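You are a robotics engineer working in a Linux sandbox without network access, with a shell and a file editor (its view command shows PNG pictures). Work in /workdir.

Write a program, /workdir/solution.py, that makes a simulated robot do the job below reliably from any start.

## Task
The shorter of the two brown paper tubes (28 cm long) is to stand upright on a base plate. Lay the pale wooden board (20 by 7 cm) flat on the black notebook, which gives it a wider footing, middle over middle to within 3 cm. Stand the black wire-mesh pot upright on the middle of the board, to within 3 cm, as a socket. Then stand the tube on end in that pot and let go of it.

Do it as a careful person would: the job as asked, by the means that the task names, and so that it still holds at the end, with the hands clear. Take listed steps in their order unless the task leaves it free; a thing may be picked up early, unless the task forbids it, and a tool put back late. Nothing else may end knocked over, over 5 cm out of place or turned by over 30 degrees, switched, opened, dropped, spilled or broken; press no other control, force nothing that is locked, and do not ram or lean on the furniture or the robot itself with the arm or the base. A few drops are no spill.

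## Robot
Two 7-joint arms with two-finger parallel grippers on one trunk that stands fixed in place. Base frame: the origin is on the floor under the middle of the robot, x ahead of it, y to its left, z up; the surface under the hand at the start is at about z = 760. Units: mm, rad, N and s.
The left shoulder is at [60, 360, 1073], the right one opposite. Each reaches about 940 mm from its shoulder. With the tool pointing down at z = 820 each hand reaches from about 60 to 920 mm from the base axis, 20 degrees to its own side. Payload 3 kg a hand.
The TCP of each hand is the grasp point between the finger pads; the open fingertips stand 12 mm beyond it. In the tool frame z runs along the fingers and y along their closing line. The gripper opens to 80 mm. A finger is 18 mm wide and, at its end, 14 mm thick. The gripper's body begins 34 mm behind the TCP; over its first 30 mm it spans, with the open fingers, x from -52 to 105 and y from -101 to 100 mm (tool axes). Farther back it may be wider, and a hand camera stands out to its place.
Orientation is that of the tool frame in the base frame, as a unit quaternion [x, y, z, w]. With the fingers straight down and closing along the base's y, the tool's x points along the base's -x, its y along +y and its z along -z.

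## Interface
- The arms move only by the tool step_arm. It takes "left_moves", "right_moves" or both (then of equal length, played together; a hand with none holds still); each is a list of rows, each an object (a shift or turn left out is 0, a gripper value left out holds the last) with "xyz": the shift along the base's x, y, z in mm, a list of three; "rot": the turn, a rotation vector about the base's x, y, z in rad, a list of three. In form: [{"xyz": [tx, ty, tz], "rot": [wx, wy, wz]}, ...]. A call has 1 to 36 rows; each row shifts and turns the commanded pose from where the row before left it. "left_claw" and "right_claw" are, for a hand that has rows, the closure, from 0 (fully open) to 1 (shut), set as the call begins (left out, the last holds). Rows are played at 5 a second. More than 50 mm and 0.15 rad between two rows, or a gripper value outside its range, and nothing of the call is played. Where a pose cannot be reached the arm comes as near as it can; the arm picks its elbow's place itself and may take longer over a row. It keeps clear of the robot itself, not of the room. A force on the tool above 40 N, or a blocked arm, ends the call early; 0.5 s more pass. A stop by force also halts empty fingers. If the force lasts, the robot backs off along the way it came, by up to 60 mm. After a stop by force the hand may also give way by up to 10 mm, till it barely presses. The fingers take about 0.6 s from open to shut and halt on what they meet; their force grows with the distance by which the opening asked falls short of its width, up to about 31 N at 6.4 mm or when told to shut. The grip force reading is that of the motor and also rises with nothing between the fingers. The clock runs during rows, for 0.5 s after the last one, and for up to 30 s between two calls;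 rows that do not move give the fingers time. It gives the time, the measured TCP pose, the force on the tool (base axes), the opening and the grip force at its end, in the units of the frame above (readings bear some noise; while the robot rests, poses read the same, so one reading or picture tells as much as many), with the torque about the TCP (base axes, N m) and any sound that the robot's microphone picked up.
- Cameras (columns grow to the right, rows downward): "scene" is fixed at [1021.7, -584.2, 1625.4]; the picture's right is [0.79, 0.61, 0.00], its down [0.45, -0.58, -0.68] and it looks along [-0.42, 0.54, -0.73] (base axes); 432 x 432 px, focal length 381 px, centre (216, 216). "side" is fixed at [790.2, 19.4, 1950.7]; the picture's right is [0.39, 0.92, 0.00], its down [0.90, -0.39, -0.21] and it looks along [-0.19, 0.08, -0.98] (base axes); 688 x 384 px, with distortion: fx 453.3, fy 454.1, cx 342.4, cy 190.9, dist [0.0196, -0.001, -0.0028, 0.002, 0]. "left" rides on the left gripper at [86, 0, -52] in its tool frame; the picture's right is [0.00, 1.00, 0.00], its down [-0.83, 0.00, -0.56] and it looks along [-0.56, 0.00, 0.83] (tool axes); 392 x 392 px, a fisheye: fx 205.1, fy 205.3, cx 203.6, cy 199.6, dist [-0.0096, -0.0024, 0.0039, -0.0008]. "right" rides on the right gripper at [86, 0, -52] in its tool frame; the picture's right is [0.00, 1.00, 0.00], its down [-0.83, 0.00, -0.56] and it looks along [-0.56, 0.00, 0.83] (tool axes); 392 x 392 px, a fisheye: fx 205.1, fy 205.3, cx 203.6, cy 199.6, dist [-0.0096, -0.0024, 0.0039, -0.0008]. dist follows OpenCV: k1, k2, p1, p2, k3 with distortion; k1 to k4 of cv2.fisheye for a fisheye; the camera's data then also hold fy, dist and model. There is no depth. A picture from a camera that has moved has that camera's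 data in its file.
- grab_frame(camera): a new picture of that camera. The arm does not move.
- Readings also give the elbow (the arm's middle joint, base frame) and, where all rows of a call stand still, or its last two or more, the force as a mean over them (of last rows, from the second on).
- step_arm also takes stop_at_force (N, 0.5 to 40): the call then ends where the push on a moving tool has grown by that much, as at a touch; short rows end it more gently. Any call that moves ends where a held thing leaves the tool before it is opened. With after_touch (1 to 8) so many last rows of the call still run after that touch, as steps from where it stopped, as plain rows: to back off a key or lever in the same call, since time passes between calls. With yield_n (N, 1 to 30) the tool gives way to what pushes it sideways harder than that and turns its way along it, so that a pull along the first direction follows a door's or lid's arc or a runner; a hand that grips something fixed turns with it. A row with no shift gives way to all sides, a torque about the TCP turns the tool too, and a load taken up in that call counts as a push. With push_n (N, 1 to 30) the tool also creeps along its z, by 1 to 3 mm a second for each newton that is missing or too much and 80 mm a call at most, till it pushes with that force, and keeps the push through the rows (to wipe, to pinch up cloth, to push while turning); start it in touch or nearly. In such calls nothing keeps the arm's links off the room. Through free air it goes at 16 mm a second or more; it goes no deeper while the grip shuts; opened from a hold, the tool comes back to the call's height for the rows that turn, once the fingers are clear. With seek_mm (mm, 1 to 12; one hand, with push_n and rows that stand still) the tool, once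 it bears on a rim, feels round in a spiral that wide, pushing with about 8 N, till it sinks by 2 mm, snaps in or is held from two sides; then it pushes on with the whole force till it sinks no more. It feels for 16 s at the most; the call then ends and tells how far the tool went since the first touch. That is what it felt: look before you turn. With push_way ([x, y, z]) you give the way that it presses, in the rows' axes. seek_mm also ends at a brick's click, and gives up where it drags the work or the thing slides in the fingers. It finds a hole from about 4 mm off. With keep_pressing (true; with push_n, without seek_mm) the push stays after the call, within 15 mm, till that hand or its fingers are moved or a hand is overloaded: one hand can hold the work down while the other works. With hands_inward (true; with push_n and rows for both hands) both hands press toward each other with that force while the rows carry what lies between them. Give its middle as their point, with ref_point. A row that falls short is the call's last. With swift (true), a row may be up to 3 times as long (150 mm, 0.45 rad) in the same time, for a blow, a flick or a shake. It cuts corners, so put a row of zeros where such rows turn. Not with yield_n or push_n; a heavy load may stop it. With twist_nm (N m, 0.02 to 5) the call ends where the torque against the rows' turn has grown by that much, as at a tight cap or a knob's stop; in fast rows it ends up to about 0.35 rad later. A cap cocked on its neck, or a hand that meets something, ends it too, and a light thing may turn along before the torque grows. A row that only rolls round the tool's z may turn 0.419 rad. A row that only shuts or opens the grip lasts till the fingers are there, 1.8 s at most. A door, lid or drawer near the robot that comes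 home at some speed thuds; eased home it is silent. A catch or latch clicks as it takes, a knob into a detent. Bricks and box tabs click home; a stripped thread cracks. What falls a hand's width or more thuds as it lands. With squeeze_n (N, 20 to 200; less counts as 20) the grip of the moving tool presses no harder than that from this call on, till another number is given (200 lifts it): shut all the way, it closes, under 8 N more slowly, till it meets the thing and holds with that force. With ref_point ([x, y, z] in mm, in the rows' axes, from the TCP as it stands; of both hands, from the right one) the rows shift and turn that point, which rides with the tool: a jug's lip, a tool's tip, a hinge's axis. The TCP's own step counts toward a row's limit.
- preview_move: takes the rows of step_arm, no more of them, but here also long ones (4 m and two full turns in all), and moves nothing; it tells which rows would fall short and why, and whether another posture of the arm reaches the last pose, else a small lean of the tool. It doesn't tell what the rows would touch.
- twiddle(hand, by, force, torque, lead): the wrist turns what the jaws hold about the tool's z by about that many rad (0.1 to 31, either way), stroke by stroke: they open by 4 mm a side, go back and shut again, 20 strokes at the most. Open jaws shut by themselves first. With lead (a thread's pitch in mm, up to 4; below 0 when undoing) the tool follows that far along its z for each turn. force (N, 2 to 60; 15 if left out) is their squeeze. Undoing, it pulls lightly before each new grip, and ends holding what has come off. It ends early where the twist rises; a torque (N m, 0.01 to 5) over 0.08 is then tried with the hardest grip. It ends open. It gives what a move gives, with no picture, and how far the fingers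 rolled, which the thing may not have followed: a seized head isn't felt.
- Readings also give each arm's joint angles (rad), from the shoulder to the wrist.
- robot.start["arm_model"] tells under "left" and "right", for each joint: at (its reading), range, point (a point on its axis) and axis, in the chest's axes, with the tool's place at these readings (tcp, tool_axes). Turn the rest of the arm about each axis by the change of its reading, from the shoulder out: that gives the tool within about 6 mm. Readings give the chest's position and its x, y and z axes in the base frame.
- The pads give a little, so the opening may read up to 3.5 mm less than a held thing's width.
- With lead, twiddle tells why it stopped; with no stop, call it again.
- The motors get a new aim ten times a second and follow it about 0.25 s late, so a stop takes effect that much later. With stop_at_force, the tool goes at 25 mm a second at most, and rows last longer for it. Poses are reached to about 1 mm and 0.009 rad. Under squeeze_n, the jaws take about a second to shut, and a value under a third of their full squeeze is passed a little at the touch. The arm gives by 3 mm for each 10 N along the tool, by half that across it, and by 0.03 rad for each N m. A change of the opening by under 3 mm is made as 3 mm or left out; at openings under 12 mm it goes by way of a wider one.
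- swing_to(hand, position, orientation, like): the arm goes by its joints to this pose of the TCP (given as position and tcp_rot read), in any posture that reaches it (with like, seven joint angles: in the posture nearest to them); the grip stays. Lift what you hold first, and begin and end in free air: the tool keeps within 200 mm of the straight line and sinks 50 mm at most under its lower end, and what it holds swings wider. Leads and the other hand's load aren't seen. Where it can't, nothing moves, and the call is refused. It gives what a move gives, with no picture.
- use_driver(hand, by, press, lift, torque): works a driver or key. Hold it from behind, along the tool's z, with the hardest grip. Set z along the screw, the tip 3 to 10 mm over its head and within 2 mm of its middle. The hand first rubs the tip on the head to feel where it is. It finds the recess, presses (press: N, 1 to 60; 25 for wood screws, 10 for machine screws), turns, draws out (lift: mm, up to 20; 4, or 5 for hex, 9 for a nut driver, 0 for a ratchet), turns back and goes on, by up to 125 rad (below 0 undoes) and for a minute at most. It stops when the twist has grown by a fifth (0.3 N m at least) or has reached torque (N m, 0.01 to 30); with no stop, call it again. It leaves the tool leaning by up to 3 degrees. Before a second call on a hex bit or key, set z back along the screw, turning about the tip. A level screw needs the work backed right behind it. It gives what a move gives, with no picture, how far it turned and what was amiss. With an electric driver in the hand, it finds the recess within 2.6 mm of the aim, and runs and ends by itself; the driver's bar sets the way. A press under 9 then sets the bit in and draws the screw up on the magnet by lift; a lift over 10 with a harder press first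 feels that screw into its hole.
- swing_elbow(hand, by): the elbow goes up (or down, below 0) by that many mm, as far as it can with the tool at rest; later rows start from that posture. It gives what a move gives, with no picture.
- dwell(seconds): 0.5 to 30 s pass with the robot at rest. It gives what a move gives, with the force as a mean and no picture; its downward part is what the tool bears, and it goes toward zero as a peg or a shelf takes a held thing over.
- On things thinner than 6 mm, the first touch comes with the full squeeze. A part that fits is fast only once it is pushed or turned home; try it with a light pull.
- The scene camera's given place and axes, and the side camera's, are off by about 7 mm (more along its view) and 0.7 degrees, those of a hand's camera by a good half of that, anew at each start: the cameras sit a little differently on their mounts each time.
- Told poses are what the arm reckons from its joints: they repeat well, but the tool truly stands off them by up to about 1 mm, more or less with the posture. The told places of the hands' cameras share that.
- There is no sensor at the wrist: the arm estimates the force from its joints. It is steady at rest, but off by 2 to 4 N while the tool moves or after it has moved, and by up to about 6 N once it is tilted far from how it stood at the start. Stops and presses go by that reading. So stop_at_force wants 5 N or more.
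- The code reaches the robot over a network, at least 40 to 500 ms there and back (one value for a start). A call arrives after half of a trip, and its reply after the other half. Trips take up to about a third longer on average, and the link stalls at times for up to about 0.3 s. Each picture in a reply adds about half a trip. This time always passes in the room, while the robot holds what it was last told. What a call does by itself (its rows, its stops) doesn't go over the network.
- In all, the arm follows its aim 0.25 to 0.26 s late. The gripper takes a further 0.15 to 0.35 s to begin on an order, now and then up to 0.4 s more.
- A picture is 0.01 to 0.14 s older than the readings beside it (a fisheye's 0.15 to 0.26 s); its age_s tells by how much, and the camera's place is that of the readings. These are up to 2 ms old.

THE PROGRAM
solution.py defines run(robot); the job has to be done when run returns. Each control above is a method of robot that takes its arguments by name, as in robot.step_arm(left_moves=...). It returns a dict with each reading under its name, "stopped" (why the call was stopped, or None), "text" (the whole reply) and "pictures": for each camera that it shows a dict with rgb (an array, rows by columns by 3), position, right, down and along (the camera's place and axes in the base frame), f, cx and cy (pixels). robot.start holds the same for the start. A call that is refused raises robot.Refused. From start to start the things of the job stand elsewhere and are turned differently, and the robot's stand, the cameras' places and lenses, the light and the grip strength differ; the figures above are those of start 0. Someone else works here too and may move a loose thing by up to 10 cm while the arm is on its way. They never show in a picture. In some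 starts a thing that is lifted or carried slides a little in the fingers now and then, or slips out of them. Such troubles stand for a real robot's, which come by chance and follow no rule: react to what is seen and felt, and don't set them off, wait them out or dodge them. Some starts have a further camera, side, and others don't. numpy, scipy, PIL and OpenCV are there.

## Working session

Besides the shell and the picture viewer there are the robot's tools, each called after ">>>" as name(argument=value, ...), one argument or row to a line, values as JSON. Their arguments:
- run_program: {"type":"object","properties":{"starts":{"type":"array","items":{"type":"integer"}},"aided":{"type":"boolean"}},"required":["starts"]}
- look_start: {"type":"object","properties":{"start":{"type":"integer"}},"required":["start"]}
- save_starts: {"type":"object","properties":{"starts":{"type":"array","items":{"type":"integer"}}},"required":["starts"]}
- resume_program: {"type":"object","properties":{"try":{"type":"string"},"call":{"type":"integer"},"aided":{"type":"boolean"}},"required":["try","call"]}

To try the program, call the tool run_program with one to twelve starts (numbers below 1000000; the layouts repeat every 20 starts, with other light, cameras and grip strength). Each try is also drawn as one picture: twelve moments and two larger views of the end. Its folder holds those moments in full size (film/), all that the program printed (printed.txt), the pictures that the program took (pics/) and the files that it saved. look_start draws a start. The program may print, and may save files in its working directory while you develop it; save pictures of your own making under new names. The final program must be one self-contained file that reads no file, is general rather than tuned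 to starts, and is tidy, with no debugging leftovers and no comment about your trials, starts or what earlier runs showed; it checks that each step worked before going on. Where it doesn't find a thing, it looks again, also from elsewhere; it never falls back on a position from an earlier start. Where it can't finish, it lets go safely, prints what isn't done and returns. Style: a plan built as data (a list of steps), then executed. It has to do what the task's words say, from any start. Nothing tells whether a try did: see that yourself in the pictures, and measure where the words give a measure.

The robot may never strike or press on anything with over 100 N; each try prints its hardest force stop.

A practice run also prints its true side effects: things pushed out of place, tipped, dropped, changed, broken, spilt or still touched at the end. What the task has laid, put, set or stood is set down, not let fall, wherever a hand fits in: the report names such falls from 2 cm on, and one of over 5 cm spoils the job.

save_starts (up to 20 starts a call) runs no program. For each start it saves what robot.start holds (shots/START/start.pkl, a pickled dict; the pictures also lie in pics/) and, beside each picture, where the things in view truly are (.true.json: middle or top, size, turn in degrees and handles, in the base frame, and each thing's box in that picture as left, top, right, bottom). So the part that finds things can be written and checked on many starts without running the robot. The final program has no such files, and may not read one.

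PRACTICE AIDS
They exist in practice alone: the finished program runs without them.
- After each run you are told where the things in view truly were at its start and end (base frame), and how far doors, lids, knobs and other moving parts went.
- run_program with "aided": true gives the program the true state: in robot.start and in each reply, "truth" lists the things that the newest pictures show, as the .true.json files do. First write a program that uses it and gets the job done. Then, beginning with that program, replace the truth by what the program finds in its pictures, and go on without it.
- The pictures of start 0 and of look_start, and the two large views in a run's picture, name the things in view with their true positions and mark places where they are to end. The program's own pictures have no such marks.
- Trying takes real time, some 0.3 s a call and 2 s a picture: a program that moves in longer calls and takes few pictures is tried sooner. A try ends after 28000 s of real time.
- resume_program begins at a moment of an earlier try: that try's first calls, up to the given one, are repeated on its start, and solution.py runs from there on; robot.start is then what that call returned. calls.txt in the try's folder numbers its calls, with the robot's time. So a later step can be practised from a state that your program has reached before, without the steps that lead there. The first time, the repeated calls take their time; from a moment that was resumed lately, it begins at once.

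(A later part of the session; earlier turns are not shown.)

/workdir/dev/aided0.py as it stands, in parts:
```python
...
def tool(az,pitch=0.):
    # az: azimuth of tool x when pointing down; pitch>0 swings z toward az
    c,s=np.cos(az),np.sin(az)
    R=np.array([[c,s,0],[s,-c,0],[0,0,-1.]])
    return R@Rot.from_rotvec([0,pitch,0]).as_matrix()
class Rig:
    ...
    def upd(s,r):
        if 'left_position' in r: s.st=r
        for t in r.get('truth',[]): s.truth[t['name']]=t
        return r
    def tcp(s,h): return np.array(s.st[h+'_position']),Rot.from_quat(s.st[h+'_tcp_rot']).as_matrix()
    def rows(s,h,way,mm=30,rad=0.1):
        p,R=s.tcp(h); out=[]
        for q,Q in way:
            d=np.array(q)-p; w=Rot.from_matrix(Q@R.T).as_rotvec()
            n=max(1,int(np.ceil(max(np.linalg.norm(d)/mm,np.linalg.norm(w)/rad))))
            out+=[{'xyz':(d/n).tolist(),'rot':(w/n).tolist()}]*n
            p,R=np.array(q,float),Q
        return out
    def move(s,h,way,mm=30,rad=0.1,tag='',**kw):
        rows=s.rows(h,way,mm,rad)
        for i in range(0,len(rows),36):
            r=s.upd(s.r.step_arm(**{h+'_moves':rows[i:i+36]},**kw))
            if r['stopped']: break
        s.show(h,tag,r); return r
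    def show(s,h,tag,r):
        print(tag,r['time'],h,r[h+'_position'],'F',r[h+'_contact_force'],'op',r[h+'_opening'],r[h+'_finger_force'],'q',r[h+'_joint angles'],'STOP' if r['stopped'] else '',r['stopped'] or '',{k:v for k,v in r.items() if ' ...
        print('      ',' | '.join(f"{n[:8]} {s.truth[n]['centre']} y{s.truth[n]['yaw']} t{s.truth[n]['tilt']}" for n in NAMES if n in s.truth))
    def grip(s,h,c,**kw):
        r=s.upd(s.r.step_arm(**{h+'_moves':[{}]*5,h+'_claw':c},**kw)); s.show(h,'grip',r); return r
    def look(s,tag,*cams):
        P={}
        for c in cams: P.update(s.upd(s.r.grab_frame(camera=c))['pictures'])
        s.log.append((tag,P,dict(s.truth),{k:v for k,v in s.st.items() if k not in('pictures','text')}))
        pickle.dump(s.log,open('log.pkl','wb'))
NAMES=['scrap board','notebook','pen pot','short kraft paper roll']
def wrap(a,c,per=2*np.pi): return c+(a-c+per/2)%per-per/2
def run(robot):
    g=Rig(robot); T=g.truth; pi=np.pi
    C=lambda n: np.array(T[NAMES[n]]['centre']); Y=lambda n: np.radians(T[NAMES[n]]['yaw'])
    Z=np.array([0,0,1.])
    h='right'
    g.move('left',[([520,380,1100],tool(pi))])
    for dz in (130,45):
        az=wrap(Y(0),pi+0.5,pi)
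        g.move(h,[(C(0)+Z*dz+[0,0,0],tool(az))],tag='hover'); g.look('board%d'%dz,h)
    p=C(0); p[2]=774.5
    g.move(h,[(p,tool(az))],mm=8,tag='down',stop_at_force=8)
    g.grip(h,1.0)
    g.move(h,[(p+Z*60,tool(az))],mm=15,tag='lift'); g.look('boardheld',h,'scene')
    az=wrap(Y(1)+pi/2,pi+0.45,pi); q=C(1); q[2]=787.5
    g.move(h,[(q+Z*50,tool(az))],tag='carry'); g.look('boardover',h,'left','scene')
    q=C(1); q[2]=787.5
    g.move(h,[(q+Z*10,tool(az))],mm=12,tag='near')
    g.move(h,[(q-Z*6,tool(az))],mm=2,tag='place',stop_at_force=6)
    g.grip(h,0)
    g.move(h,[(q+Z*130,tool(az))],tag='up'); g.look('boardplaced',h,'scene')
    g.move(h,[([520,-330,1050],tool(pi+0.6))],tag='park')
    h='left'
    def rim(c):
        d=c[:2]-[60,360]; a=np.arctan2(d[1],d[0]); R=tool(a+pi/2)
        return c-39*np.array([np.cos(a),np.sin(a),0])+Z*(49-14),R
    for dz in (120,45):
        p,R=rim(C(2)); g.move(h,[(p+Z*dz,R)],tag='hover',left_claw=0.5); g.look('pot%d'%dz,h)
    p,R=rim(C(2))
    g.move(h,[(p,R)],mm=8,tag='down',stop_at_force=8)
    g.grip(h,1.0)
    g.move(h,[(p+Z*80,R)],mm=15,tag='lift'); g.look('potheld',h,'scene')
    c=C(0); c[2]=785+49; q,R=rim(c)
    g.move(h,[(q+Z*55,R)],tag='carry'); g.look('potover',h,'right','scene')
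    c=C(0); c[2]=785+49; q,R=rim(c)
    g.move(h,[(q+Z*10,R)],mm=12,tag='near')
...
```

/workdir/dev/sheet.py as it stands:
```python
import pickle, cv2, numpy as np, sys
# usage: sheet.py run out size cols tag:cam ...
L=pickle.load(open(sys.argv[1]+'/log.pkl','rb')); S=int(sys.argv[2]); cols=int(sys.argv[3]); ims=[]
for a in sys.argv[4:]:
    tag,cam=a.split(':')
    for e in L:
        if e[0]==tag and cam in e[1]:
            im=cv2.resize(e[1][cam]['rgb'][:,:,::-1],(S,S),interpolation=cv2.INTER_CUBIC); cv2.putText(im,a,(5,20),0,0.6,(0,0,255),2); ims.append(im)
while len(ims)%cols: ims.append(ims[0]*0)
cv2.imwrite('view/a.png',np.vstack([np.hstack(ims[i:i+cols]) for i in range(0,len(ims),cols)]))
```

>>> resume_program(
  try="003_start1",
  call=46,
  aided=true,
)

```text
start 1: the program ran to its end; ended at 113 s after 38 calls; force stops 0; side effects: none; picture: runs/006_start1/film.png
truly, at the start (base frame, mm): scrap board middle [763.0, -301.0, 766.0], turned 90.0 degrees; notebook middle [705.0, 12.0, 766.0], turned -41.0 degrees; pen pot middle [780.0, 360.0, 809.0], turned 25.0 degrees; short kraft paper roll middle [790.0, 190.0, 788.0], turned -180.0 degrees
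truly, at the end (base frame, mm): scrap board middle [705.0, 12.0, 779.0], turned 49.0 degrees; notebook middle [705.0, 12.0, 766.0], turned -41.0 degrees; pen pot middle [703.0, 12.0, 834.0], turned -5.0 degrees; short kraft paper roll middle [793.0, 189.0, 788.0], turned -180.0 degrees; binder clip handle middle [962.0, 11.0, 779.0], turned to -0.0 degrees (shut 0.0, open 42.0); binder clip middle [964.0, 12.0, 767.0], turned 110.0 degrees; stapler middle [885.0, -80.0, 776.0], turned 98.0 degrees; stapler arm middle [885.0, -78.0, 801.0], turned to -0.0 degrees (shut 0.0, open 9.0); spare slat middle [855.0, 470.0, 762.0], turned 91.0 degrees; binder clip handle middle [1005.0, -18.0, 779.0], turned to -0.0 degrees (shut 0.0, open 42.0); binder clip middle [1004.0, -16.0, 767.0], turned -170.0 degrees; bamboo skewer middle [989.0, 441.0, 761.0], turned 89.0 degrees; bamboo skewer middle [974.0, 460.0, 761.0], turned 90.0 degrees; bamboo skewer middle [1004.0, 443.0, 761.0], turned 89.0 degrees; bamboo skewer middle [1019.0, 439.0, 761.0], turned 90.0 degrees; left glasses arm middle [1132.0, 117.0, 813.0], turned to 0.0 degrees (shut 0.0, open 72.0)
truly, parts that move: binder clip handle turns from 0 (shut) to 42 (open) degrees: -0 at the start, -0 to -0 on the way, -0 at the end; stapler arm turns from 0 (shut) to 9 (open) degrees: -0 at the start, -0 to -0 on the way, -0 at the end; binder clip handle turns from 0 (shut) to 42 (open) degrees: -0 at the start, -0 to -0 on the way, -0 at the end; left glasses arm turns from 0 (shut) to 72 (open) degrees: 0 at the start, 0 to 0 on the way, 0 at the end
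## grip 53 53.8 6.9 [758.  190.2 788.8] [790.0, 190.0, 788.0] 180.0 0
## lift 53.8 6.9 [758.1 190.3 828.8] [790.0, 190.0, 828.0] 180.0 0
## down 52.5 2.2 [758.6 189.8 791.4] [790.0, 189.0, 788.0] -180.0 0
## open 79.8 0.0 [758.6 189.7 791.5] [790.0, 189.0, 788.0] -180.0 0
## away 79.8 0.2 [758.2 190.  839.1] [790.0, 189.0, 788.0] -180.0 0
## grip 52 46.3 14.3 [757.8 189.1 789.3] [790.0, 190.0, 788.0] -180.0 0
## lift 51.5 0.0 [758.2 189.3 828.8] [790.0, 192.0, 788.0] 180.0 22
## down 52.8 5.1 [758.6 188.7 792.4] [790.0, 189.0, 788.0] 180.0 22
## open 79.6 0.1 [757.8 188.9 789.9] [790.0, 189.0, 788.0] 180.0 22
## away 79.6 0.1 [757.6 188.9 839.5] [790.0, 189.0, 788.0] 180.0 22
## grip 51 46.3 15.9 [758.5 189.1 788.4] [791.0, 190.0, 788.0] 180.0 23
## lift 51.7 3.6 [757.6 189.2 829.2] [790.0, 190.0, 820.0] -180.0 24
## down 51.7 3.1 [758.3 188.7 790.6] [791.0, 189.0, 788.0] 180.0 22
## open 79.8 0.0 [758.3 188.7 789.9] [791.0, 189.0, 788.0] 180.0 22
## away 79.8 0.1 [758.1 189.4 838.8] [791.0, 189.0, 788.0] 180.0 22
## grip 50 45.8 18.1 [758.9 189.7 788.9] [791.0, 190.0, 788.0] 180.0 22
## lift 50.4 6.1 [758.7 189.7 828.5] [791.0, 191.0, 831.0] -180.0 15
## down 47.1 3.5 [760.  187.9 794.9] [793.0, 189.0, 788.0] -180.0 0
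## open 79.8 0.1 [759.4 188.1 790.7] [793.0, 189.0, 788.0] -180.0 0
## away 79.8 0.0 [758.7 189.4 838.8] [793.0, 189.0, 788.0] -180.0 0
```

```bash
cd /workdir && python3 dev/sheet.py runs/006_start1 520 3 e1:left e2:left h53:left h51:left h50:left o50:left
```

```text
(no output)
```

View /workdir/view/a.png

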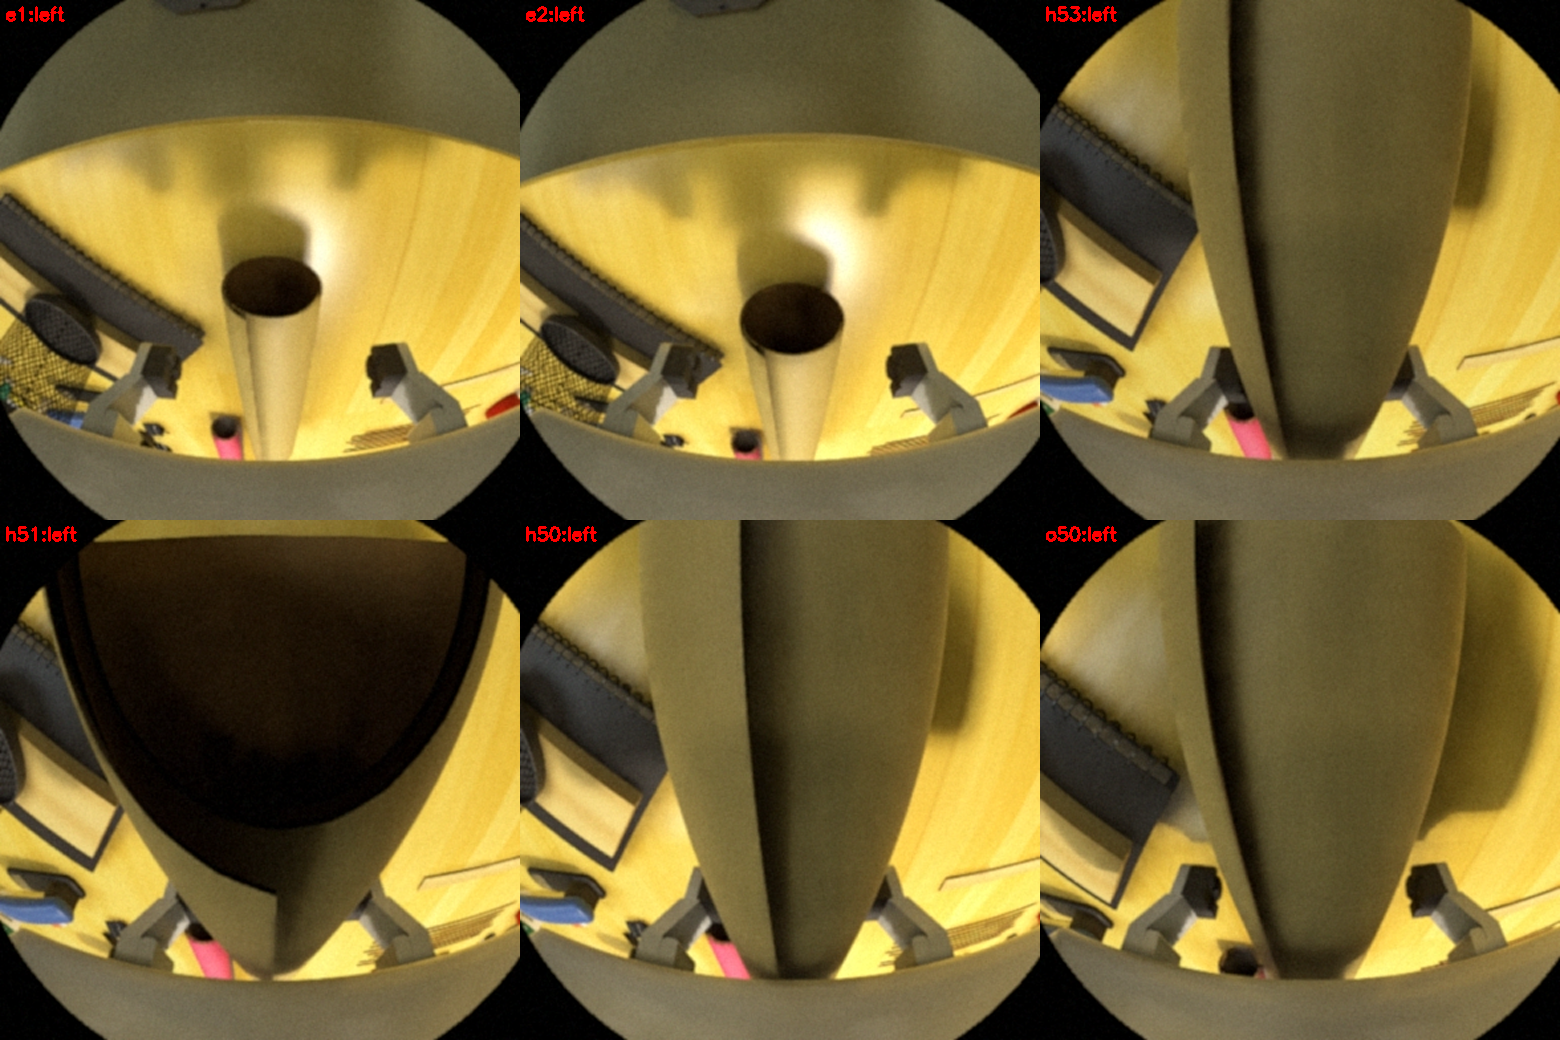

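```bash
cd /workdir && python3 - <<'E'
s=open('dev/aided0.py').read()
s=s[:s.index('def run(robot)')]+'''
def run(robot):
    g=Rig(robot); h='left'; Z=np.array([0,0,1.]); T=g.truth; pi=np.pi
    C=lambda n: np.array(T[NAMES[n]]['centre']); Y=lambda n: np.radians(T[NAMES[n]]['yaw'])
    out=open('res.txt','w')
    def st(tag):
        t=T[NAMES[3]]; p=g.tcp(h)[0]; d=np.array(t['centre'])-p
        out.write(f"{tag} {g.st['left_opening']}/{g.st['left_finger_force']} y{d[1]:.0f} z{d[2]:.0f} t{t['tilt']} | "); out.flush()
    g.show=lambda *a:None
    p,R=g.tcp(h); g.move(h,[(p+Z*50,R)])
    for rep in range(3):
      for dz in (6,3,-3,0,-5):
        az=wrap(Y(3),pi,pi); R=tool(az); p=C(3)+25*np.array([np.cos(az),np.sin(az),0]); p[2]=788+dz
        g.move(h,[(p+Z*50,R),(p,R)],mm=15)
        r=g.upd(robot.step_arm(left_moves=[{}]*8,left_claw=1,squeeze_n=20)); st('\\ndz %s'%dz)
        g.move(h,[(p+Z*30,R)]*25,mm=10); st('lift')
        g.move(h,[(p+Z*1,R)],mm=10)
        r=g.upd(robot.step_arm(left_moves=[{}]*6,left_claw=0)); st('open')
        g.move(h,[(p+Z*50,R)],mm=10); st('away')
        for k in range(3):
            if C(3)[2]<792: break
            g.move(h,[(p,R),(np.r_[p[:2],774],R)],mm=5); st('push')
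            sg=np.sign((C(3)-p)@R[:,1])
            g.move(h,[(p,R),(p+Z*50,R)],mm=15); st('away')
        if C(3)[2]>792: return
'''
open('solution.py','w').write(s)
E
```

```text
(no output)
```

>>> resume_program(
  try="003_start1",
  call=46,
  aided=true,
)

```text
start 1: the program ran to its end; ended at 310 s after 91 calls; force stops 0; side effects: none; picture: runs/007_start1/film.png
truly, at the start (base frame, mm): scrap board middle [763.0, -301.0, 766.0], turned 90.0 degrees; notebook middle [705.0, 12.0, 766.0], turned -41.0 degrees; pen pot middle [780.0, 360.0, 809.0], turned 25.0 degrees; short kraft paper roll middle [790.0, 190.0, 788.0], turned -180.0 degrees
truly, at the end (base frame, mm): scrap board middle [705.0, 12.0, 779.0], turned 49.0 degrees; notebook middle [705.0, 12.0, 766.0], turned -41.0 degrees; pen pot middle [703.0, 12.0, 834.0], turned -5.0 degrees; short kraft paper roll middle [791.0, 173.0, 788.0], turned -177.0 degrees; binder clip handle middle [962.0, 11.0, 779.0], turned to -0.0 degrees (shut 0.0, open 42.0); binder clip middle [964.0, 12.0, 767.0], turned 110.0 degrees; stapler middle [885.0, -80.0, 776.0], turned 98.0 degrees; stapler arm middle [885.0, -78.0, 801.0], turned to -0.0 degrees (shut 0.0, open 9.0); binder clip handle middle [1005.0, -18.0, 779.0], turned to -0.0 degrees (shut 0.0, open 42.0); binder clip middle [1004.0, -16.0, 767.0], turned -170.0 degrees; spare slat middle [855.0, 470.0, 762.0], turned 91.0 degrees; bamboo skewer middle [989.0, 441.0, 761.0], turned 89.0 degrees; bamboo skewer middle [974.0, 460.0, 761.0], turned 90.0 degrees; bamboo skewer middle [1004.0, 443.0, 761.0], turned 89.0 degrees; bamboo skewer middle [1019.0, 439.0, 761.0], turned 90.0 degrees; left glasses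 arm middle [1132.0, 117.0, 813.0], turned to 0.0 degrees (shut 0.0, open 72.0)
truly, parts that move: binder clip handle turns from 0 (shut) to 42 (open) degrees: -0 at the start, -0 to -0 on the way, -0 at the end; stapler arm turns from 0 (shut) to 9 (open) degrees: -0 at the start, -0 to -0 on the way, -0 at the end; binder clip handle turns from 0 (shut) to 42 (open) degrees: -0 at the start, -0 to -0 on the way, -0 at the end; left glasses arm turns from 0 (shut) to 72 (open) degrees: 0 at the start, 0 to 0 on the way, 0 at the end
```

```bash
cd /workdir && cat $(ls -d runs/* | tail -1)/res.txt
```

```text
dz 6 45.5/18.3 y1 z-6 t0 | lift 45.5/18.1 y0 z-6 t0 | open 80.1/0.2 y0 z-7 t0 | away 80.1/0.0 y-1 z-56 t0 | 
dz 3 45.2/19.3 y0 z-3 t0 | lift 45.2/20.1 y1 z-4 t0 | open 80.1/0.0 y1 z-4 t0 | away 80.1/0.0 y1 z-53 t0 | 
dz -3 45.5/18.9 y1 z3 t1 | lift 45.5/18.5 y1 z3 t1 | open 79.6/0.1 y1 z2 t0 | away 79.6/0.0 y1 z-47 t0 | 
dz 0 45.5/17.6 y0 z-0 t1 | lift 45.5/17.6 y1 z0 t1 | open 79.6/0.1 y0 z-1 t0 | away 79.6/0.1 y0 z-50 t0 | 
dz -5 45.5/18.6 y0 z5 t0 | lift 45.5/18.8 y1 z5 t0 | open 80.1/0.0 y1 z4 t0 | away 80.1/0.1 y1 z-44 t0 | 
dz 6 45.5/18.2 y1 z-7 t0 | lift 45.5/17.5 y1 z-7 t0 | open 80.1/0.1 y0 z-7 t0 | away 80.1/0.1 y1 z-56 t0 | 
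dz 3 45.5/18.0 y0 z-3 t0 | lift 45.5/18.0 y1 z-4 t0 | open 80.1/0.1 y1 z-4 t0 | away 80.1/0.1 y0 z-53 t0 | 
dz -3 45.5/18.3 y1 z2 t0 | lift 45.5/18.3 y0 z3 t0 | open 80.1/0.1 y1 z2 t0 | away 80.1/0.0 y1 z-47 t0 | 
dz 0 45.5/19.3 y1 z-0 t0 | lift 45.5/19.2 y0 z-0 t0 | open 80.1/0.1 y-11 z-1 t26 | away 80.1/0.1 y-19 z-50 t49 | 
dz -5 47.1/18.1 y2 z5 t50 | lift 47.1/18.2 y1 z5 t49 | open 80.1/0.0 y-3 z4 t65 | away 80.1/0.1 y-3 z-45 t65 | 
dz 6 48.1/16.7 y3 z-6 t65 | lift 47.6/18.9 y3 z-6 t65 | open 79.6/0.1 y0 z-8 t77 | away 79.6/0.0 y0 z-56 t77 | 
dz 3 47.6/17.5 y4 z-3 t77 | lift 47.6/17.8 y3 z-2 t77 | open 80.1/0.1 y2 z-4 t85 | away 80.1/0.0 y1 z-53 t85 | 
dz -3 46.5/18.9 y2 z3 t86 | lift 46.5/18.9 y3 z3 t86 | open 80.1/0.1 y2 z2 t90 | away 80.1/0.0 y1 z-47 t90 | 
dz 0 45.8/18.1 y2 z-0 t90 | lift 45.8/18.2 y2 z-1 t91 | open 79.8/0.1 y1 z-1 t85 | away 79.8/0.1 y1 z-50 t85 | 
dz -5 46.3/18.1 y3 z5 t85 | lift 46.3/17.7 y2 z5 t86 | open 80.1/0.1 y2 z4 t92 | away 80.1/0.1 y2 z-45 t92 | 
```

```bash
cd /workdir && python3 - <<'E'
s=open('dev/aided0.py').read()
s=s[:s.index('def run(robot)')]
s=s.replace("        print(tag,r['time']","        print(file=OUT,flush=True,*(tag,r['time']").replace("if 'sound' in k or 'heard' in k})","if 'sound' in k or 'heard' in k},[l for l in r['text'].split('\\n') if 'hear' in l or 'sound' in l or 'micro' in l]))")
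s=s.replace("for n in NAMES if n in s.truth))","for n in NAMES if n in s.truth),file=OUT,flush=True)")
s+='''
OUT=open('res.txt','w')
class Lost(Exception): pass
def run(robot):
    g=Rig(robot); T=g.truth; pi=np.pi
    C=lambda n: np.array(T[NAMES[n]]['centre']); Y=lambda n: np.radians(T[NAMES[n]]['yaw'])
    Z=np.array([0,0,1.]); U=lambda a: np.array([np.cos(a),np.sin(a),0])
    ALL=['left','right','scene']+(['side'] if 'side' in robot.start['pictures'] else [])
    def carry(h,way,**k):
        r=g.move(h,way,**k)
        if r['stopped'] and 'as much as was asked' not in r['stopped']: raise Lost
    def approach(h,f,name,dzs,**k):
        for it in range(3):
            for dz in dzs:
                p,R=f(); g.move(h,[(p+Z*dz,R)],tag='hover',**k); g.look(name+'%d'%dz,h)
                if np.linalg.norm(f()[0]-p)>6: break
            else:
                g.move(h,[f()],mm=8,tag='down',stop_at_force=8); return f()
    def board():
        h='right'
        def f():
            p=C(0); p[2]+=8.5; return p,tool(wrap(Y(0),pi+0.5,pi))
        p,R=approach(h,f,'board',(150,60),right_claw=0)
        g.grip(h,1.0)
        carry(h,[(p+Z*60,R)],mm=15,tag='lift'); g.look('boardheld',h,'scene')
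        az=wrap(Y(1)+pi/2,pi+0.45,pi); q=C(1); q[2]=791
        carry(h,[(q+Z*50,tool(az))],tag='carry'); g.look('boardover',*ALL)
        q=C(1); q[2]=791
        carry(h,[(q+Z*10,tool(az))],mm=12,tag='near')
        carry(h,[(q-Z*8,tool(az))],mm=2,tag='place',stop_at_force=6)
        g.grip(h,0)
        g.move(h,[(q+Z*130,tool(az))],tag='up'); g.look('boardplaced',h,'scene')
    def pot():
        h='left'
        def rim(c):
            d=c[:2]-[60,360]; a=np.arctan2(d[1],d[0]); R=tool(a+pi/2)
            return c-38*U(a)+Z*(49-14),R
        if T[NAMES[2]]['tilt']>10: raise RuntimeError('pot lies')
        p,R=approach(h,lambda:rim(C(2)),'pot',(130,45),left_claw=0.5)
        g.grip(h,1.0,squeeze_n=200)
        carry(h,[(p+Z*80,R)],mm=15,tag='lift'); g.look('potheld',h,'scene')
        c=C(0); c[2]=785+49; q,R=rim(c)
        carry(h,[(q+Z*55,R)],tag='carry'); g.look('potover',*ALL)
        c=C(0); c[2]=785+49; q,R=rim(c)
        carry(h,[(q+Z*12,R)],mm=12,tag='near')
        carry(h,[(q-Z*6,R)],mm=2,tag='place',stop_at_force=6)
        g.grip(h,0.55)
        g.move(h,[(q+Z*110,R)],tag='up'); g.look('potplaced',*ALL)
    def tube():
        h='left'
        def f():
            az=wrap(Y(3),pi+0.3,pi); return C(3)+25*U(az)+Z*4,tool(az)
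        p,R=approach(h,f,'tube',(170,70),left_claw=0); az=np.arctan2(R[1,0],R[0,0])%(2*pi)
        g.grip(h,1.0,squeeze_n=20)
        carry(h,[(p+Z*160,tool(az))],mm=15,tag='lift'); g.look('tubeheld',h,'right','scene')
        p0=p+Z*160
        c=C(2); top=np.array([c[0],c[1],883+167+25])
        mid=np.array([top[0],top[1]+180,top[2]])
        for psi in (-75,-60,-90,-45,-360):
            e=np.radians(psi+360)
            way=[(p0+(mid-p0)*t,tool(az+(e-az)*t,t*pi/2)) for t in np.linspace(0,1,9)[1:]]+[(top,tool(e,pi/2)),(top-Z*125,tool(e,pi/2))]
            r=robot.preview_move(left_moves=g.rows(h,way,1000,3)); print(psi,r['text'],file=OUT)
            if 'every row' in r['text']: break
        R=way[-1][1]; top=top-R[:,2]*4
        carry(h,way[:-2],tag='turn'); g.look('tubeturned',h,'right','scene')
        a=np.radians(55); Rw=tool(a+pi,-0.8); cam=np.r_[c[:2],1020]-300*U(a)
        g.move('right',[(cam-Rw@[86,0,-52],Rw)],tag='watch')
        carry(h,[(top,R)],tag='over'); g.look('tubeover',*ALL)
        top[:2]+=(C(2)-C(3))[:2]
        carry(h,[(top,R),(top-Z*60,R)],mm=5,tag='insert',stop_at_force=6); g.look('tubein','right')
        carry(h,[(top-Z*135,R)],mm=4,tag='place',stop_at_force=6)
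        g.grip(h,0); g.look('tubeopen',h,'right')
        p,R=g.tcp(h)
        if np.linalg.norm((C(3)-p)@R[:,1])>6: print('STUCK?',file=OUT)
        g.move(h,[(p-R[:,2]*90,R)],mm=15,tag='back'); g.look('end',*ALL)
    def park():
        g.move('left',[(g.tcp('left')[0]*[1,1,0]+Z*max(1000,g.tcp('left')[0][2]),g.tcp('left')[1]),([580,330,1060],tool(pi))],tag='park',left_claw=0)
        g.move('right',[(g.tcp('right')[0]*[1,1,0]+Z*max(1000,g.tcp('right')[0][2]),g.tcp('right')[1]),([580,-250,1060],tool(pi))],tag='park',right_claw=0)
    park(); g.look('survey',*ALL)
    for step in (board,pot,tube):
        for k in range(2):
            try:
                step()
                if step is board: g.move('right',[([560,-280,1050],tool(pi+0.6))],tag='park')
                break
            except Lost:
                print('LOST',file=OUT); park(); g.look('lost',*ALL)
'''
open('solution.py','w').write(s); open('dev/aided1.py','w').write(s)
E
python3 -c "import ast;ast.parse(open('/workdir/solution.py').read())"
```

```text
(no output)
```

>>> run_program(
  starts=[0,2,3,4,5,6],
  aided=true,
)

```text
start 0: the program ran to its end; ended at 104 s after 81 calls; force stops 0; side effects: none; picture: runs/008_start0/film.png
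truly, at the start (base frame, mm): scrap board middle [705.0, -344.0, 766.0], turned 90.0 degrees; notebook middle [678.0, -135.0, 766.0], turned -90.0 degrees; pen pot middle [728.0, 498.0, 809.0], turned 172.0 degrees; short kraft paper roll middle [693.0, 234.0, 788.0], turned 172.0 degrees; stapler arm middle [885.0, -78.0, 801.0], turned to -0.0 degrees (shut 0.0, open 9.0)
truly, at the end (base frame, mm): scrap board middle [678.0, -135.0, 779.0], turned 0.0 degrees; notebook middle [678.0, -135.0, 766.0], turned -90.0 degrees; pen pot middle [678.0, -135.0, 834.0], turned 121.0 degrees; short kraft paper roll middle [678.0, -135.0, 930.0], turned -128.0 degrees; stapler arm middle [885.0, -78.0, 801.0], turned to -0.0 degrees (shut 0.0, open 9.0); stapler middle [885.0, -80.0, 776.0], turned 98.0 degrees; binder clip handle middle [962.0, 11.0, 779.0], turned to -0.0 degrees (shut 0.0, open 42.0); binder clip middle [964.0, 12.0, 767.0], turned 110.0 degrees; glue nozzle cap middle [975.0, -230.0, 896.0], turned -110.0 degrees; binder clip handle middle [1005.0, -18.0, 779.0], turned to -0.0 degrees (shut 0.0, open 42.0); bone folder middle [855.0, -315.0, 763.0], turned 96.0 degrees; eraser middle [990.0, -130.0, 766.0], turned 120.0 degrees; white glue bottle middle [975.0, -230.0, 823.0], turned -110.0 degrees; binder clip middle [1004.0, -16.0, 767.0], turned -170.0 degrees; glue stick cap middle [935.0, -350.0, 842.0], turned -70.0 degrees; glue stick middle [935.0, -350.0, 804.0], turned -70.0 degrees
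truly, parts that move: stapler arm turns from 0 (shut) to 9 (open) degrees: -0 at the start, -0 to -0 on the way, -0 at the end; spring clamp arm turns from 0 (shut) to 36 (open) degrees: -0 at the start, -0 to -0 on the way, -0 at the end; spring clamp arm turns from 0 (shut) to 36 (open) degrees: -0 at the start, -0 to -0 on the way, -0 at the end; binder clip handle turns from 0 (shut) to 42 (open) degrees: -0 at the start, -0 to -0 on the way, -0 at the end; binder clip handle turns from 0 (shut) to 42 (open) degrees: -0 at the start, -0 to -0 on the way, -0 at the end; spring clamp arm turns from 0 (shut) to 36 (open) degrees: -0 at the start, -0 to -0 on the way, -0 at the end; binder clip handle turns from 0 (shut) to 42 (open) degrees: -0 at the start, -0 to -0 on the way, -0 at the end

start 2: the program ran to its end; ended at 92 s after 81 calls; force stops 0; side effects: none; picture: runs/008_start2/film.png
truly, at the start (base frame, mm): scrap board middle [644.0, -365.0, 766.0], turned 90.0 degrees; notebook middle [680.0, -35.0, 766.0], turned -66.0 degrees; pen pot middle [604.0, 408.0, 809.0], turned -71.0 degrees; short kraft paper roll middle [790.0, 190.0, 788.0], turned -180.0 degrees; glue stick cap middle [935.0, -350.0, 842.0], turned -70.0 degrees; glue nozzle cap middle [975.0, -230.0, 896.0], turned -110.0 degrees; bone folder middle [855.0, -315.0, 763.0], turned 96.0 degrees; glue stick middle [935.0, -350.0, 804.0], turned -70.0 degrees; stapler arm middle [885.0, -79.0, 801.0], turned to -0.0 degrees (shut 0.0, open 9.0)
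truly, at the end (base frame, mm): scrap board middle [681.0, -35.0, 779.0], turned 24.0 degrees; notebook middle [680.0, -35.0, 766.0], turned -66.0 degrees; pen pot middle [682.0, -34.0, 834.0], turned -107.0 degrees; short kraft paper roll middle [681.0, -33.0, 930.0], turned -128.0 degrees; stapler arm middle [885.0, -79.0, 801.0], turned to -0.0 degrees (shut 0.0, open 9.0); stapler middle [885.0, -80.0, 776.0], turned 98.0 degrees; binder clip handle middle [962.0, 11.0, 779.0], turned to -0.0 degrees (shut 0.0, open 42.0); binder clip middle [964.0, 11.0, 767.0], turned 110.0 degrees; binder clip handle middle [1005.0, -18.0, 779.0], turned to -0.0 degrees (shut 0.0, open 42.0); binder clip middle [1004.0, -16.0, 767.0], turned -170.0 degrees; bone folder middle [855.0, -315.0, 763.0], turned 96.0 degrees; eraser middle [990.0, -130.0, 766.0], turned 120.0 degrees; glue nozzle cap middle [975.0, -230.0, 896.0], turned -110.0 degrees; glue stick cap middle [935.0, -350.0, 842.0], turned -70.0 degrees
truly, parts that move: stapler arm turns from 0 (shut) to 9 (open) degrees: -0 at the start, -0 to -0 on the way, -0 at the end; spring clamp arm turns from 0 (shut) to 36 (open) degrees: -0 at the start, -0 to -0 on the way, -0 at the end; spring clamp arm turns from 0 (shut) to 36 (open) degrees: -0 at the start, -0 to -0 on the way, -0 at the end; binder clip handle turns from 0 (shut) to 42 (open) degrees: -0 at the start, -0 to -0 on the way, -0 at the end; binder clip handle turns from 0 (shut) to 42 (open) degrees: -0 at the start, -0 to -0 on the way, -0 at the end; left glasses arm turns from 0 (shut) to 72 (open) degrees: 0 at the start, 0 to 0 on the way, 0 at the end; binder clip handle turns from 0 (shut) to 42 (open) degrees: -0 at the start, -0 to -0 on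 the way, -0 at the end

start 3: the program ran to its end; ended at 143 s after 121 calls; force stops 0; side effects: none; picture: runs/008_start3/film.png
truly, at the start (base frame, mm): scrap board middle [841.0, -358.0, 766.0], turned 90.0 degrees; notebook middle [782.0, -9.0, 766.0], turned 170.0 degrees; pen pot middle [711.0, 455.0, 809.0], turned 100.0 degrees; short kraft paper roll middle [840.0, 190.0, 788.0], turned -180.0 degrees; stapler arm middle [935.0, -78.0, 801.0], turned to -0.0 degrees (shut 0.0, open 9.0); glue nozzle cap middle [1025.0, -230.0, 896.0], turned -110.0 degrees
truly, at the end (base frame, mm): scrap board middle [783.0, -8.0, 779.0], turned 80.0 degrees; notebook middle [782.0, -9.0, 766.0], turned 170.0 degrees; pen pot middle [783.0, -7.0, 834.0], turned 68.0 degrees; short kraft paper roll middle [781.0, -7.0, 930.0], turned -53.0 degrees; stapler arm middle [935.0, -78.0, 801.0], turned to -0.0 degrees (shut 0.0, open 9.0); stapler middle [935.0, -80.0, 776.0], turned 98.0 degrees; binder clip handle middle [1012.0, 11.0, 779.0], turned to -0.0 degrees (shut 0.0, open 42.0); glue nozzle cap middle [1025.0, -230.0, 896.0], turned -110.0 degrees; bone folder middle [905.0, -315.0, 763.0], turned 96.0 degrees; binder clip handle middle [1055.0, -18.0, 779.0], turned to -0.0 degrees (shut 0.0, open 42.0); glue stick cap middle [985.0, -350.0, 842.0], turned -70.0 degrees; eraser middle [1040.0, -130.0, 766.0], turned 120.0 degrees; white glue bottle middle [1025.0, -230.0, 823.0], turned -110.0 degrees; glue stick middle [985.0, -350.0, 804.0], turned -70.0 degrees
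truly, parts that move: stapler arm turns from 0 (shut) to 9 (open) degrees: -0 at the start, -0 to -0 on the way, -0 at the end; spring clamp arm turns from 0 (shut) to 36 (open) degrees: -0 at the start, -0 to -0 on the way, -0 at the end; spring clamp arm turns from 0 (shut) to 36 (open) degrees: -0 at the start, -0 to -0 on the way, -0 at the end; binder clip handle turns from 0 (shut) to 42 (open) degrees: -0 at the start, -0 to -0 on the way, -0 at the end; binder clip handle turns from 0 (shut) to 42 (open) degrees: -0 at the start, -0 to -0 on the way, -0 at the end; spring clamp arm turns from 0 (shut) to 36 (open) degrees: -0 at the start, -0 to -0 on the way, -0 at the end; left glasses arm turns from 0 (shut) to 72 (open) degrees: 0 at the start, 0 to 0 on the way, 0 at the end

start 4: the program ran to its end; ended at 112 s after 86 calls; force stops 0; side effects: none; picture: runs/008_start4/film.png
truly, at the start (base frame, mm): scrap board middle [841.0, -410.0, 766.0], turned 90.0 degrees; notebook middle [716.0, -106.0, 766.0], turned 140.0 degrees; pen pot middle [772.0, 280.0, 809.0], turned -119.0 degrees; short kraft paper roll middle [840.0, 140.0, 788.0], turned -180.0 degrees
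truly, at the end (base frame, mm): scrap board middle [717.0, -106.0, 779.0], turned 50.0 degrees; notebook middle [716.0, -106.0, 766.0], turned 140.0 degrees; pen pot middle [717.0, -106.0, 834.0], turned -147.0 degrees; short kraft paper roll middle [718.0, -107.0, 930.0], turned -53.0 degrees; stapler arm middle [935.0, -129.0, 801.0], turned to -0.0 degrees (shut 0.0, open 9.0); stapler middle [935.0, -130.0, 776.0], turned 98.0 degrees; bone folder middle [905.0, -365.0, 763.0], turned 96.0 degrees; binder clip handle middle [1012.0, -39.0, 779.0], turned to -0.0 degrees (shut 0.0, open 42.0); binder clip middle [1014.0, -39.0, 767.0], turned 110.0 degrees; glue nozzle cap middle [1025.0, -280.0, 896.0], turned -110.0 degrees
truly, parts that move: spring clamp arm turns from 0 (shut) to 36 (open) degrees: -0 at the start, -0 to -0 on the way, -0 at the end; spring clamp arm turns from 0 (shut) to 36 (open) degrees: -0 at the start, -0 to -0 on the way, -0 at the end; stapler arm turns from 0 (shut) to 9 (open) degrees: -0 at the start, -0 to -0 on the way, -0 at the end; binder clip handle turns from 0 (shut) to 42 (open) degrees: -0 at the start, -0 to -0 on the way, -0 at the end; binder clip handle turns from 0 (shut) to 42 (open) degrees: -0 at the start, -0 to -0 on the way, -0 at the end; binder clip handle turns from 0 (shut) to 42 (open) degrees: -0 at the start, -0 to -0 on the way, -0 at the end; left glasses arm turns from 0 (shut) to 72 (open) degrees: 0 at the start, 0 to 0 on the way, 0 at the end

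start 5: the program ran to its end; ended at 110 s after 92 calls; force stops 0; side effects: none; picture: runs/008_start5/film.png
truly, at the start (base frame, mm): scrap board middle [701.0, -333.0, 766.0], turned 90.0 degrees; notebook middle [713.0, -5.0, 766.0], turned -176.0 degrees; pen pot middle [677.0, 364.0, 809.0], turned 86.0 degrees; short kraft paper roll middle [846.0, 340.0, 788.0], turned -88.0 degrees
truly, at the end (base frame, mm): scrap board middle [713.0, -5.0, 779.0], turned 94.0 degrees; notebook middle [713.0, -5.0, 766.0], turned -176.0 degrees; pen pot middle [711.0, -5.0, 834.0], turned 55.0 degrees; short kraft paper roll middle [846.0, 340.0, 788.0], turned -88.0 degrees; stapler arm middle [935.0, -78.0, 801.0], turned to -0.0 degrees (shut 0.0, open 9.0); bone folder middle [905.0, -315.0, 763.0], turned 96.0 degrees; stapler middle [935.0, -80.0, 776.0], turned 98.0 degrees
truly, parts that move: spring clamp arm turns from 0 (shut) to 36 (open) degrees: -0 at the start, -0 to -0 on the way, -0 at the end; stapler arm turns from 0 (shut) to 9 (open) degrees: -0 at the start, -0 to -0 on the way, -0 at the end; spring clamp arm turns from 0 (shut) to 36 (open) degrees: -0 at the start, -0 to -0 on the way, -0 at the end; binder clip handle turns from 0 (shut) to 42 (open) degrees: -0 at the start, -0 to -0 on the way, -0 at the end; binder clip handle turns from 0 (shut) to 42 (open) degrees: -0 at the start, -0 to -0 on the way, -0 at the end; binder clip handle turns from 0 (shut) to 42 (open) degrees: -0 at the start, -0 to -0 on the way, -0 at the end

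start 6: the program ran to its end; ended at 112 s after 81 calls; force stops 0; side effects: none; picture: runs/008_start6/film.png
truly, at the start (base frame, mm): scrap board middle [670.0, -321.0, 766.0], turned 90.0 degrees; notebook middle [695.0, -68.0, 766.0], turned -153.0 degrees; pen pot middle [721.0, 297.0, 809.0], turned -62.0 degrees; short kraft paper roll middle [790.0, 190.0, 788.0], turned -180.0 degrees; glue nozzle cap middle [975.0, -230.0, 896.0], turned -110.0 degrees; stapler arm middle [885.0, -79.0, 801.0], turned to -0.0 degrees (shut 0.0, open 9.0); bone folder middle [855.0, -315.0, 763.0], turned 96.0 degrees; glue stick cap middle [935.0, -350.0, 842.0], turned -70.0 degrees; stapler middle [885.0, -80.0, 776.0], turned 98.0 degrees; glue stick middle [935.0, -350.0, 804.0], turned -70.0 degrees; white glue bottle middle [975.0, -230.0, 823.0], turned -110.0 degrees
truly, at the end (base frame, mm): scrap board middle [696.0, -68.0, 779.0], turned -63.0 degrees; notebook middle [695.0, -68.0, 766.0], turned -153.0 degrees; pen pot middle [696.0, -69.0, 834.0], turned -89.0 degrees; short kraft paper roll middle [696.0, -73.0, 930.0], turned -127.0 degrees; stapler arm middle [885.0, -79.0, 801.0], turned to -0.0 degrees (shut 0.0, open 9.0); stapler middle [885.0, -80.0, 776.0], turned 98.0 degrees; binder clip handle middle [962.0, 11.0, 779.0], turned to -0.0 degrees (shut 0.0, open 42.0); binder clip middle [964.0, 11.0, 767.0], turned 110.0 degrees; binder clip handle middle [1005.0, -18.0, 779.0], turned to -0.0 degrees (shut 0.0, open 42.0); binder clip middle [1004.0, -16.0, 767.0], turned -170.0 degrees; glue nozzle cap middle [975.0, -230.0, 896.0], turned -110.0 degrees; eraser middle [990.0, -130.0, 766.0], turned 120.0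 degrees; bone folder middle [855.0, -315.0, 763.0], turned 96.0 degrees; white glue bottle middle [975.0, -230.0, 823.0], turned -110.0 degrees; glue stick cap middle [935.0, -350.0, 842.0], turned -70.0 degrees; black tumbler middle [1082.0, -38.0, 823.0], turned 90.0 degrees
truly, parts that move: stapler arm turns from 0 (shut) to 9 (open) degrees: -0 at the start, -0 to -0 on the way, -0 at the end; spring clamp arm turns from 0 (shut) to 36 (open) degrees: -0 at the start, -0 to -0 on the way, -0 at the end; spring clamp arm turns from 0 (shut) to 36 (open) degrees: -0 at the start, -0 to -0 on the way, -0 at the end; binder clip handle turns from 0 (shut) to 42 (open) degrees: -0 at the start, -0 to -0 on the way, -0 at the end; binder clip handle turns from 0 (shut) to 42 (open) degrees: -0 at the start, -0 to -0 on the way, -0 at the end; binder clip handle turns from 0 (shut) to 42 (open) degrees: -0 at the start, -0 to -0 on the way, -0 at the end; left glasses arm turns from 0 (shut) to 72 (open) degrees: 0 at the start, 0 to 0 on the way, 0 at the end
```

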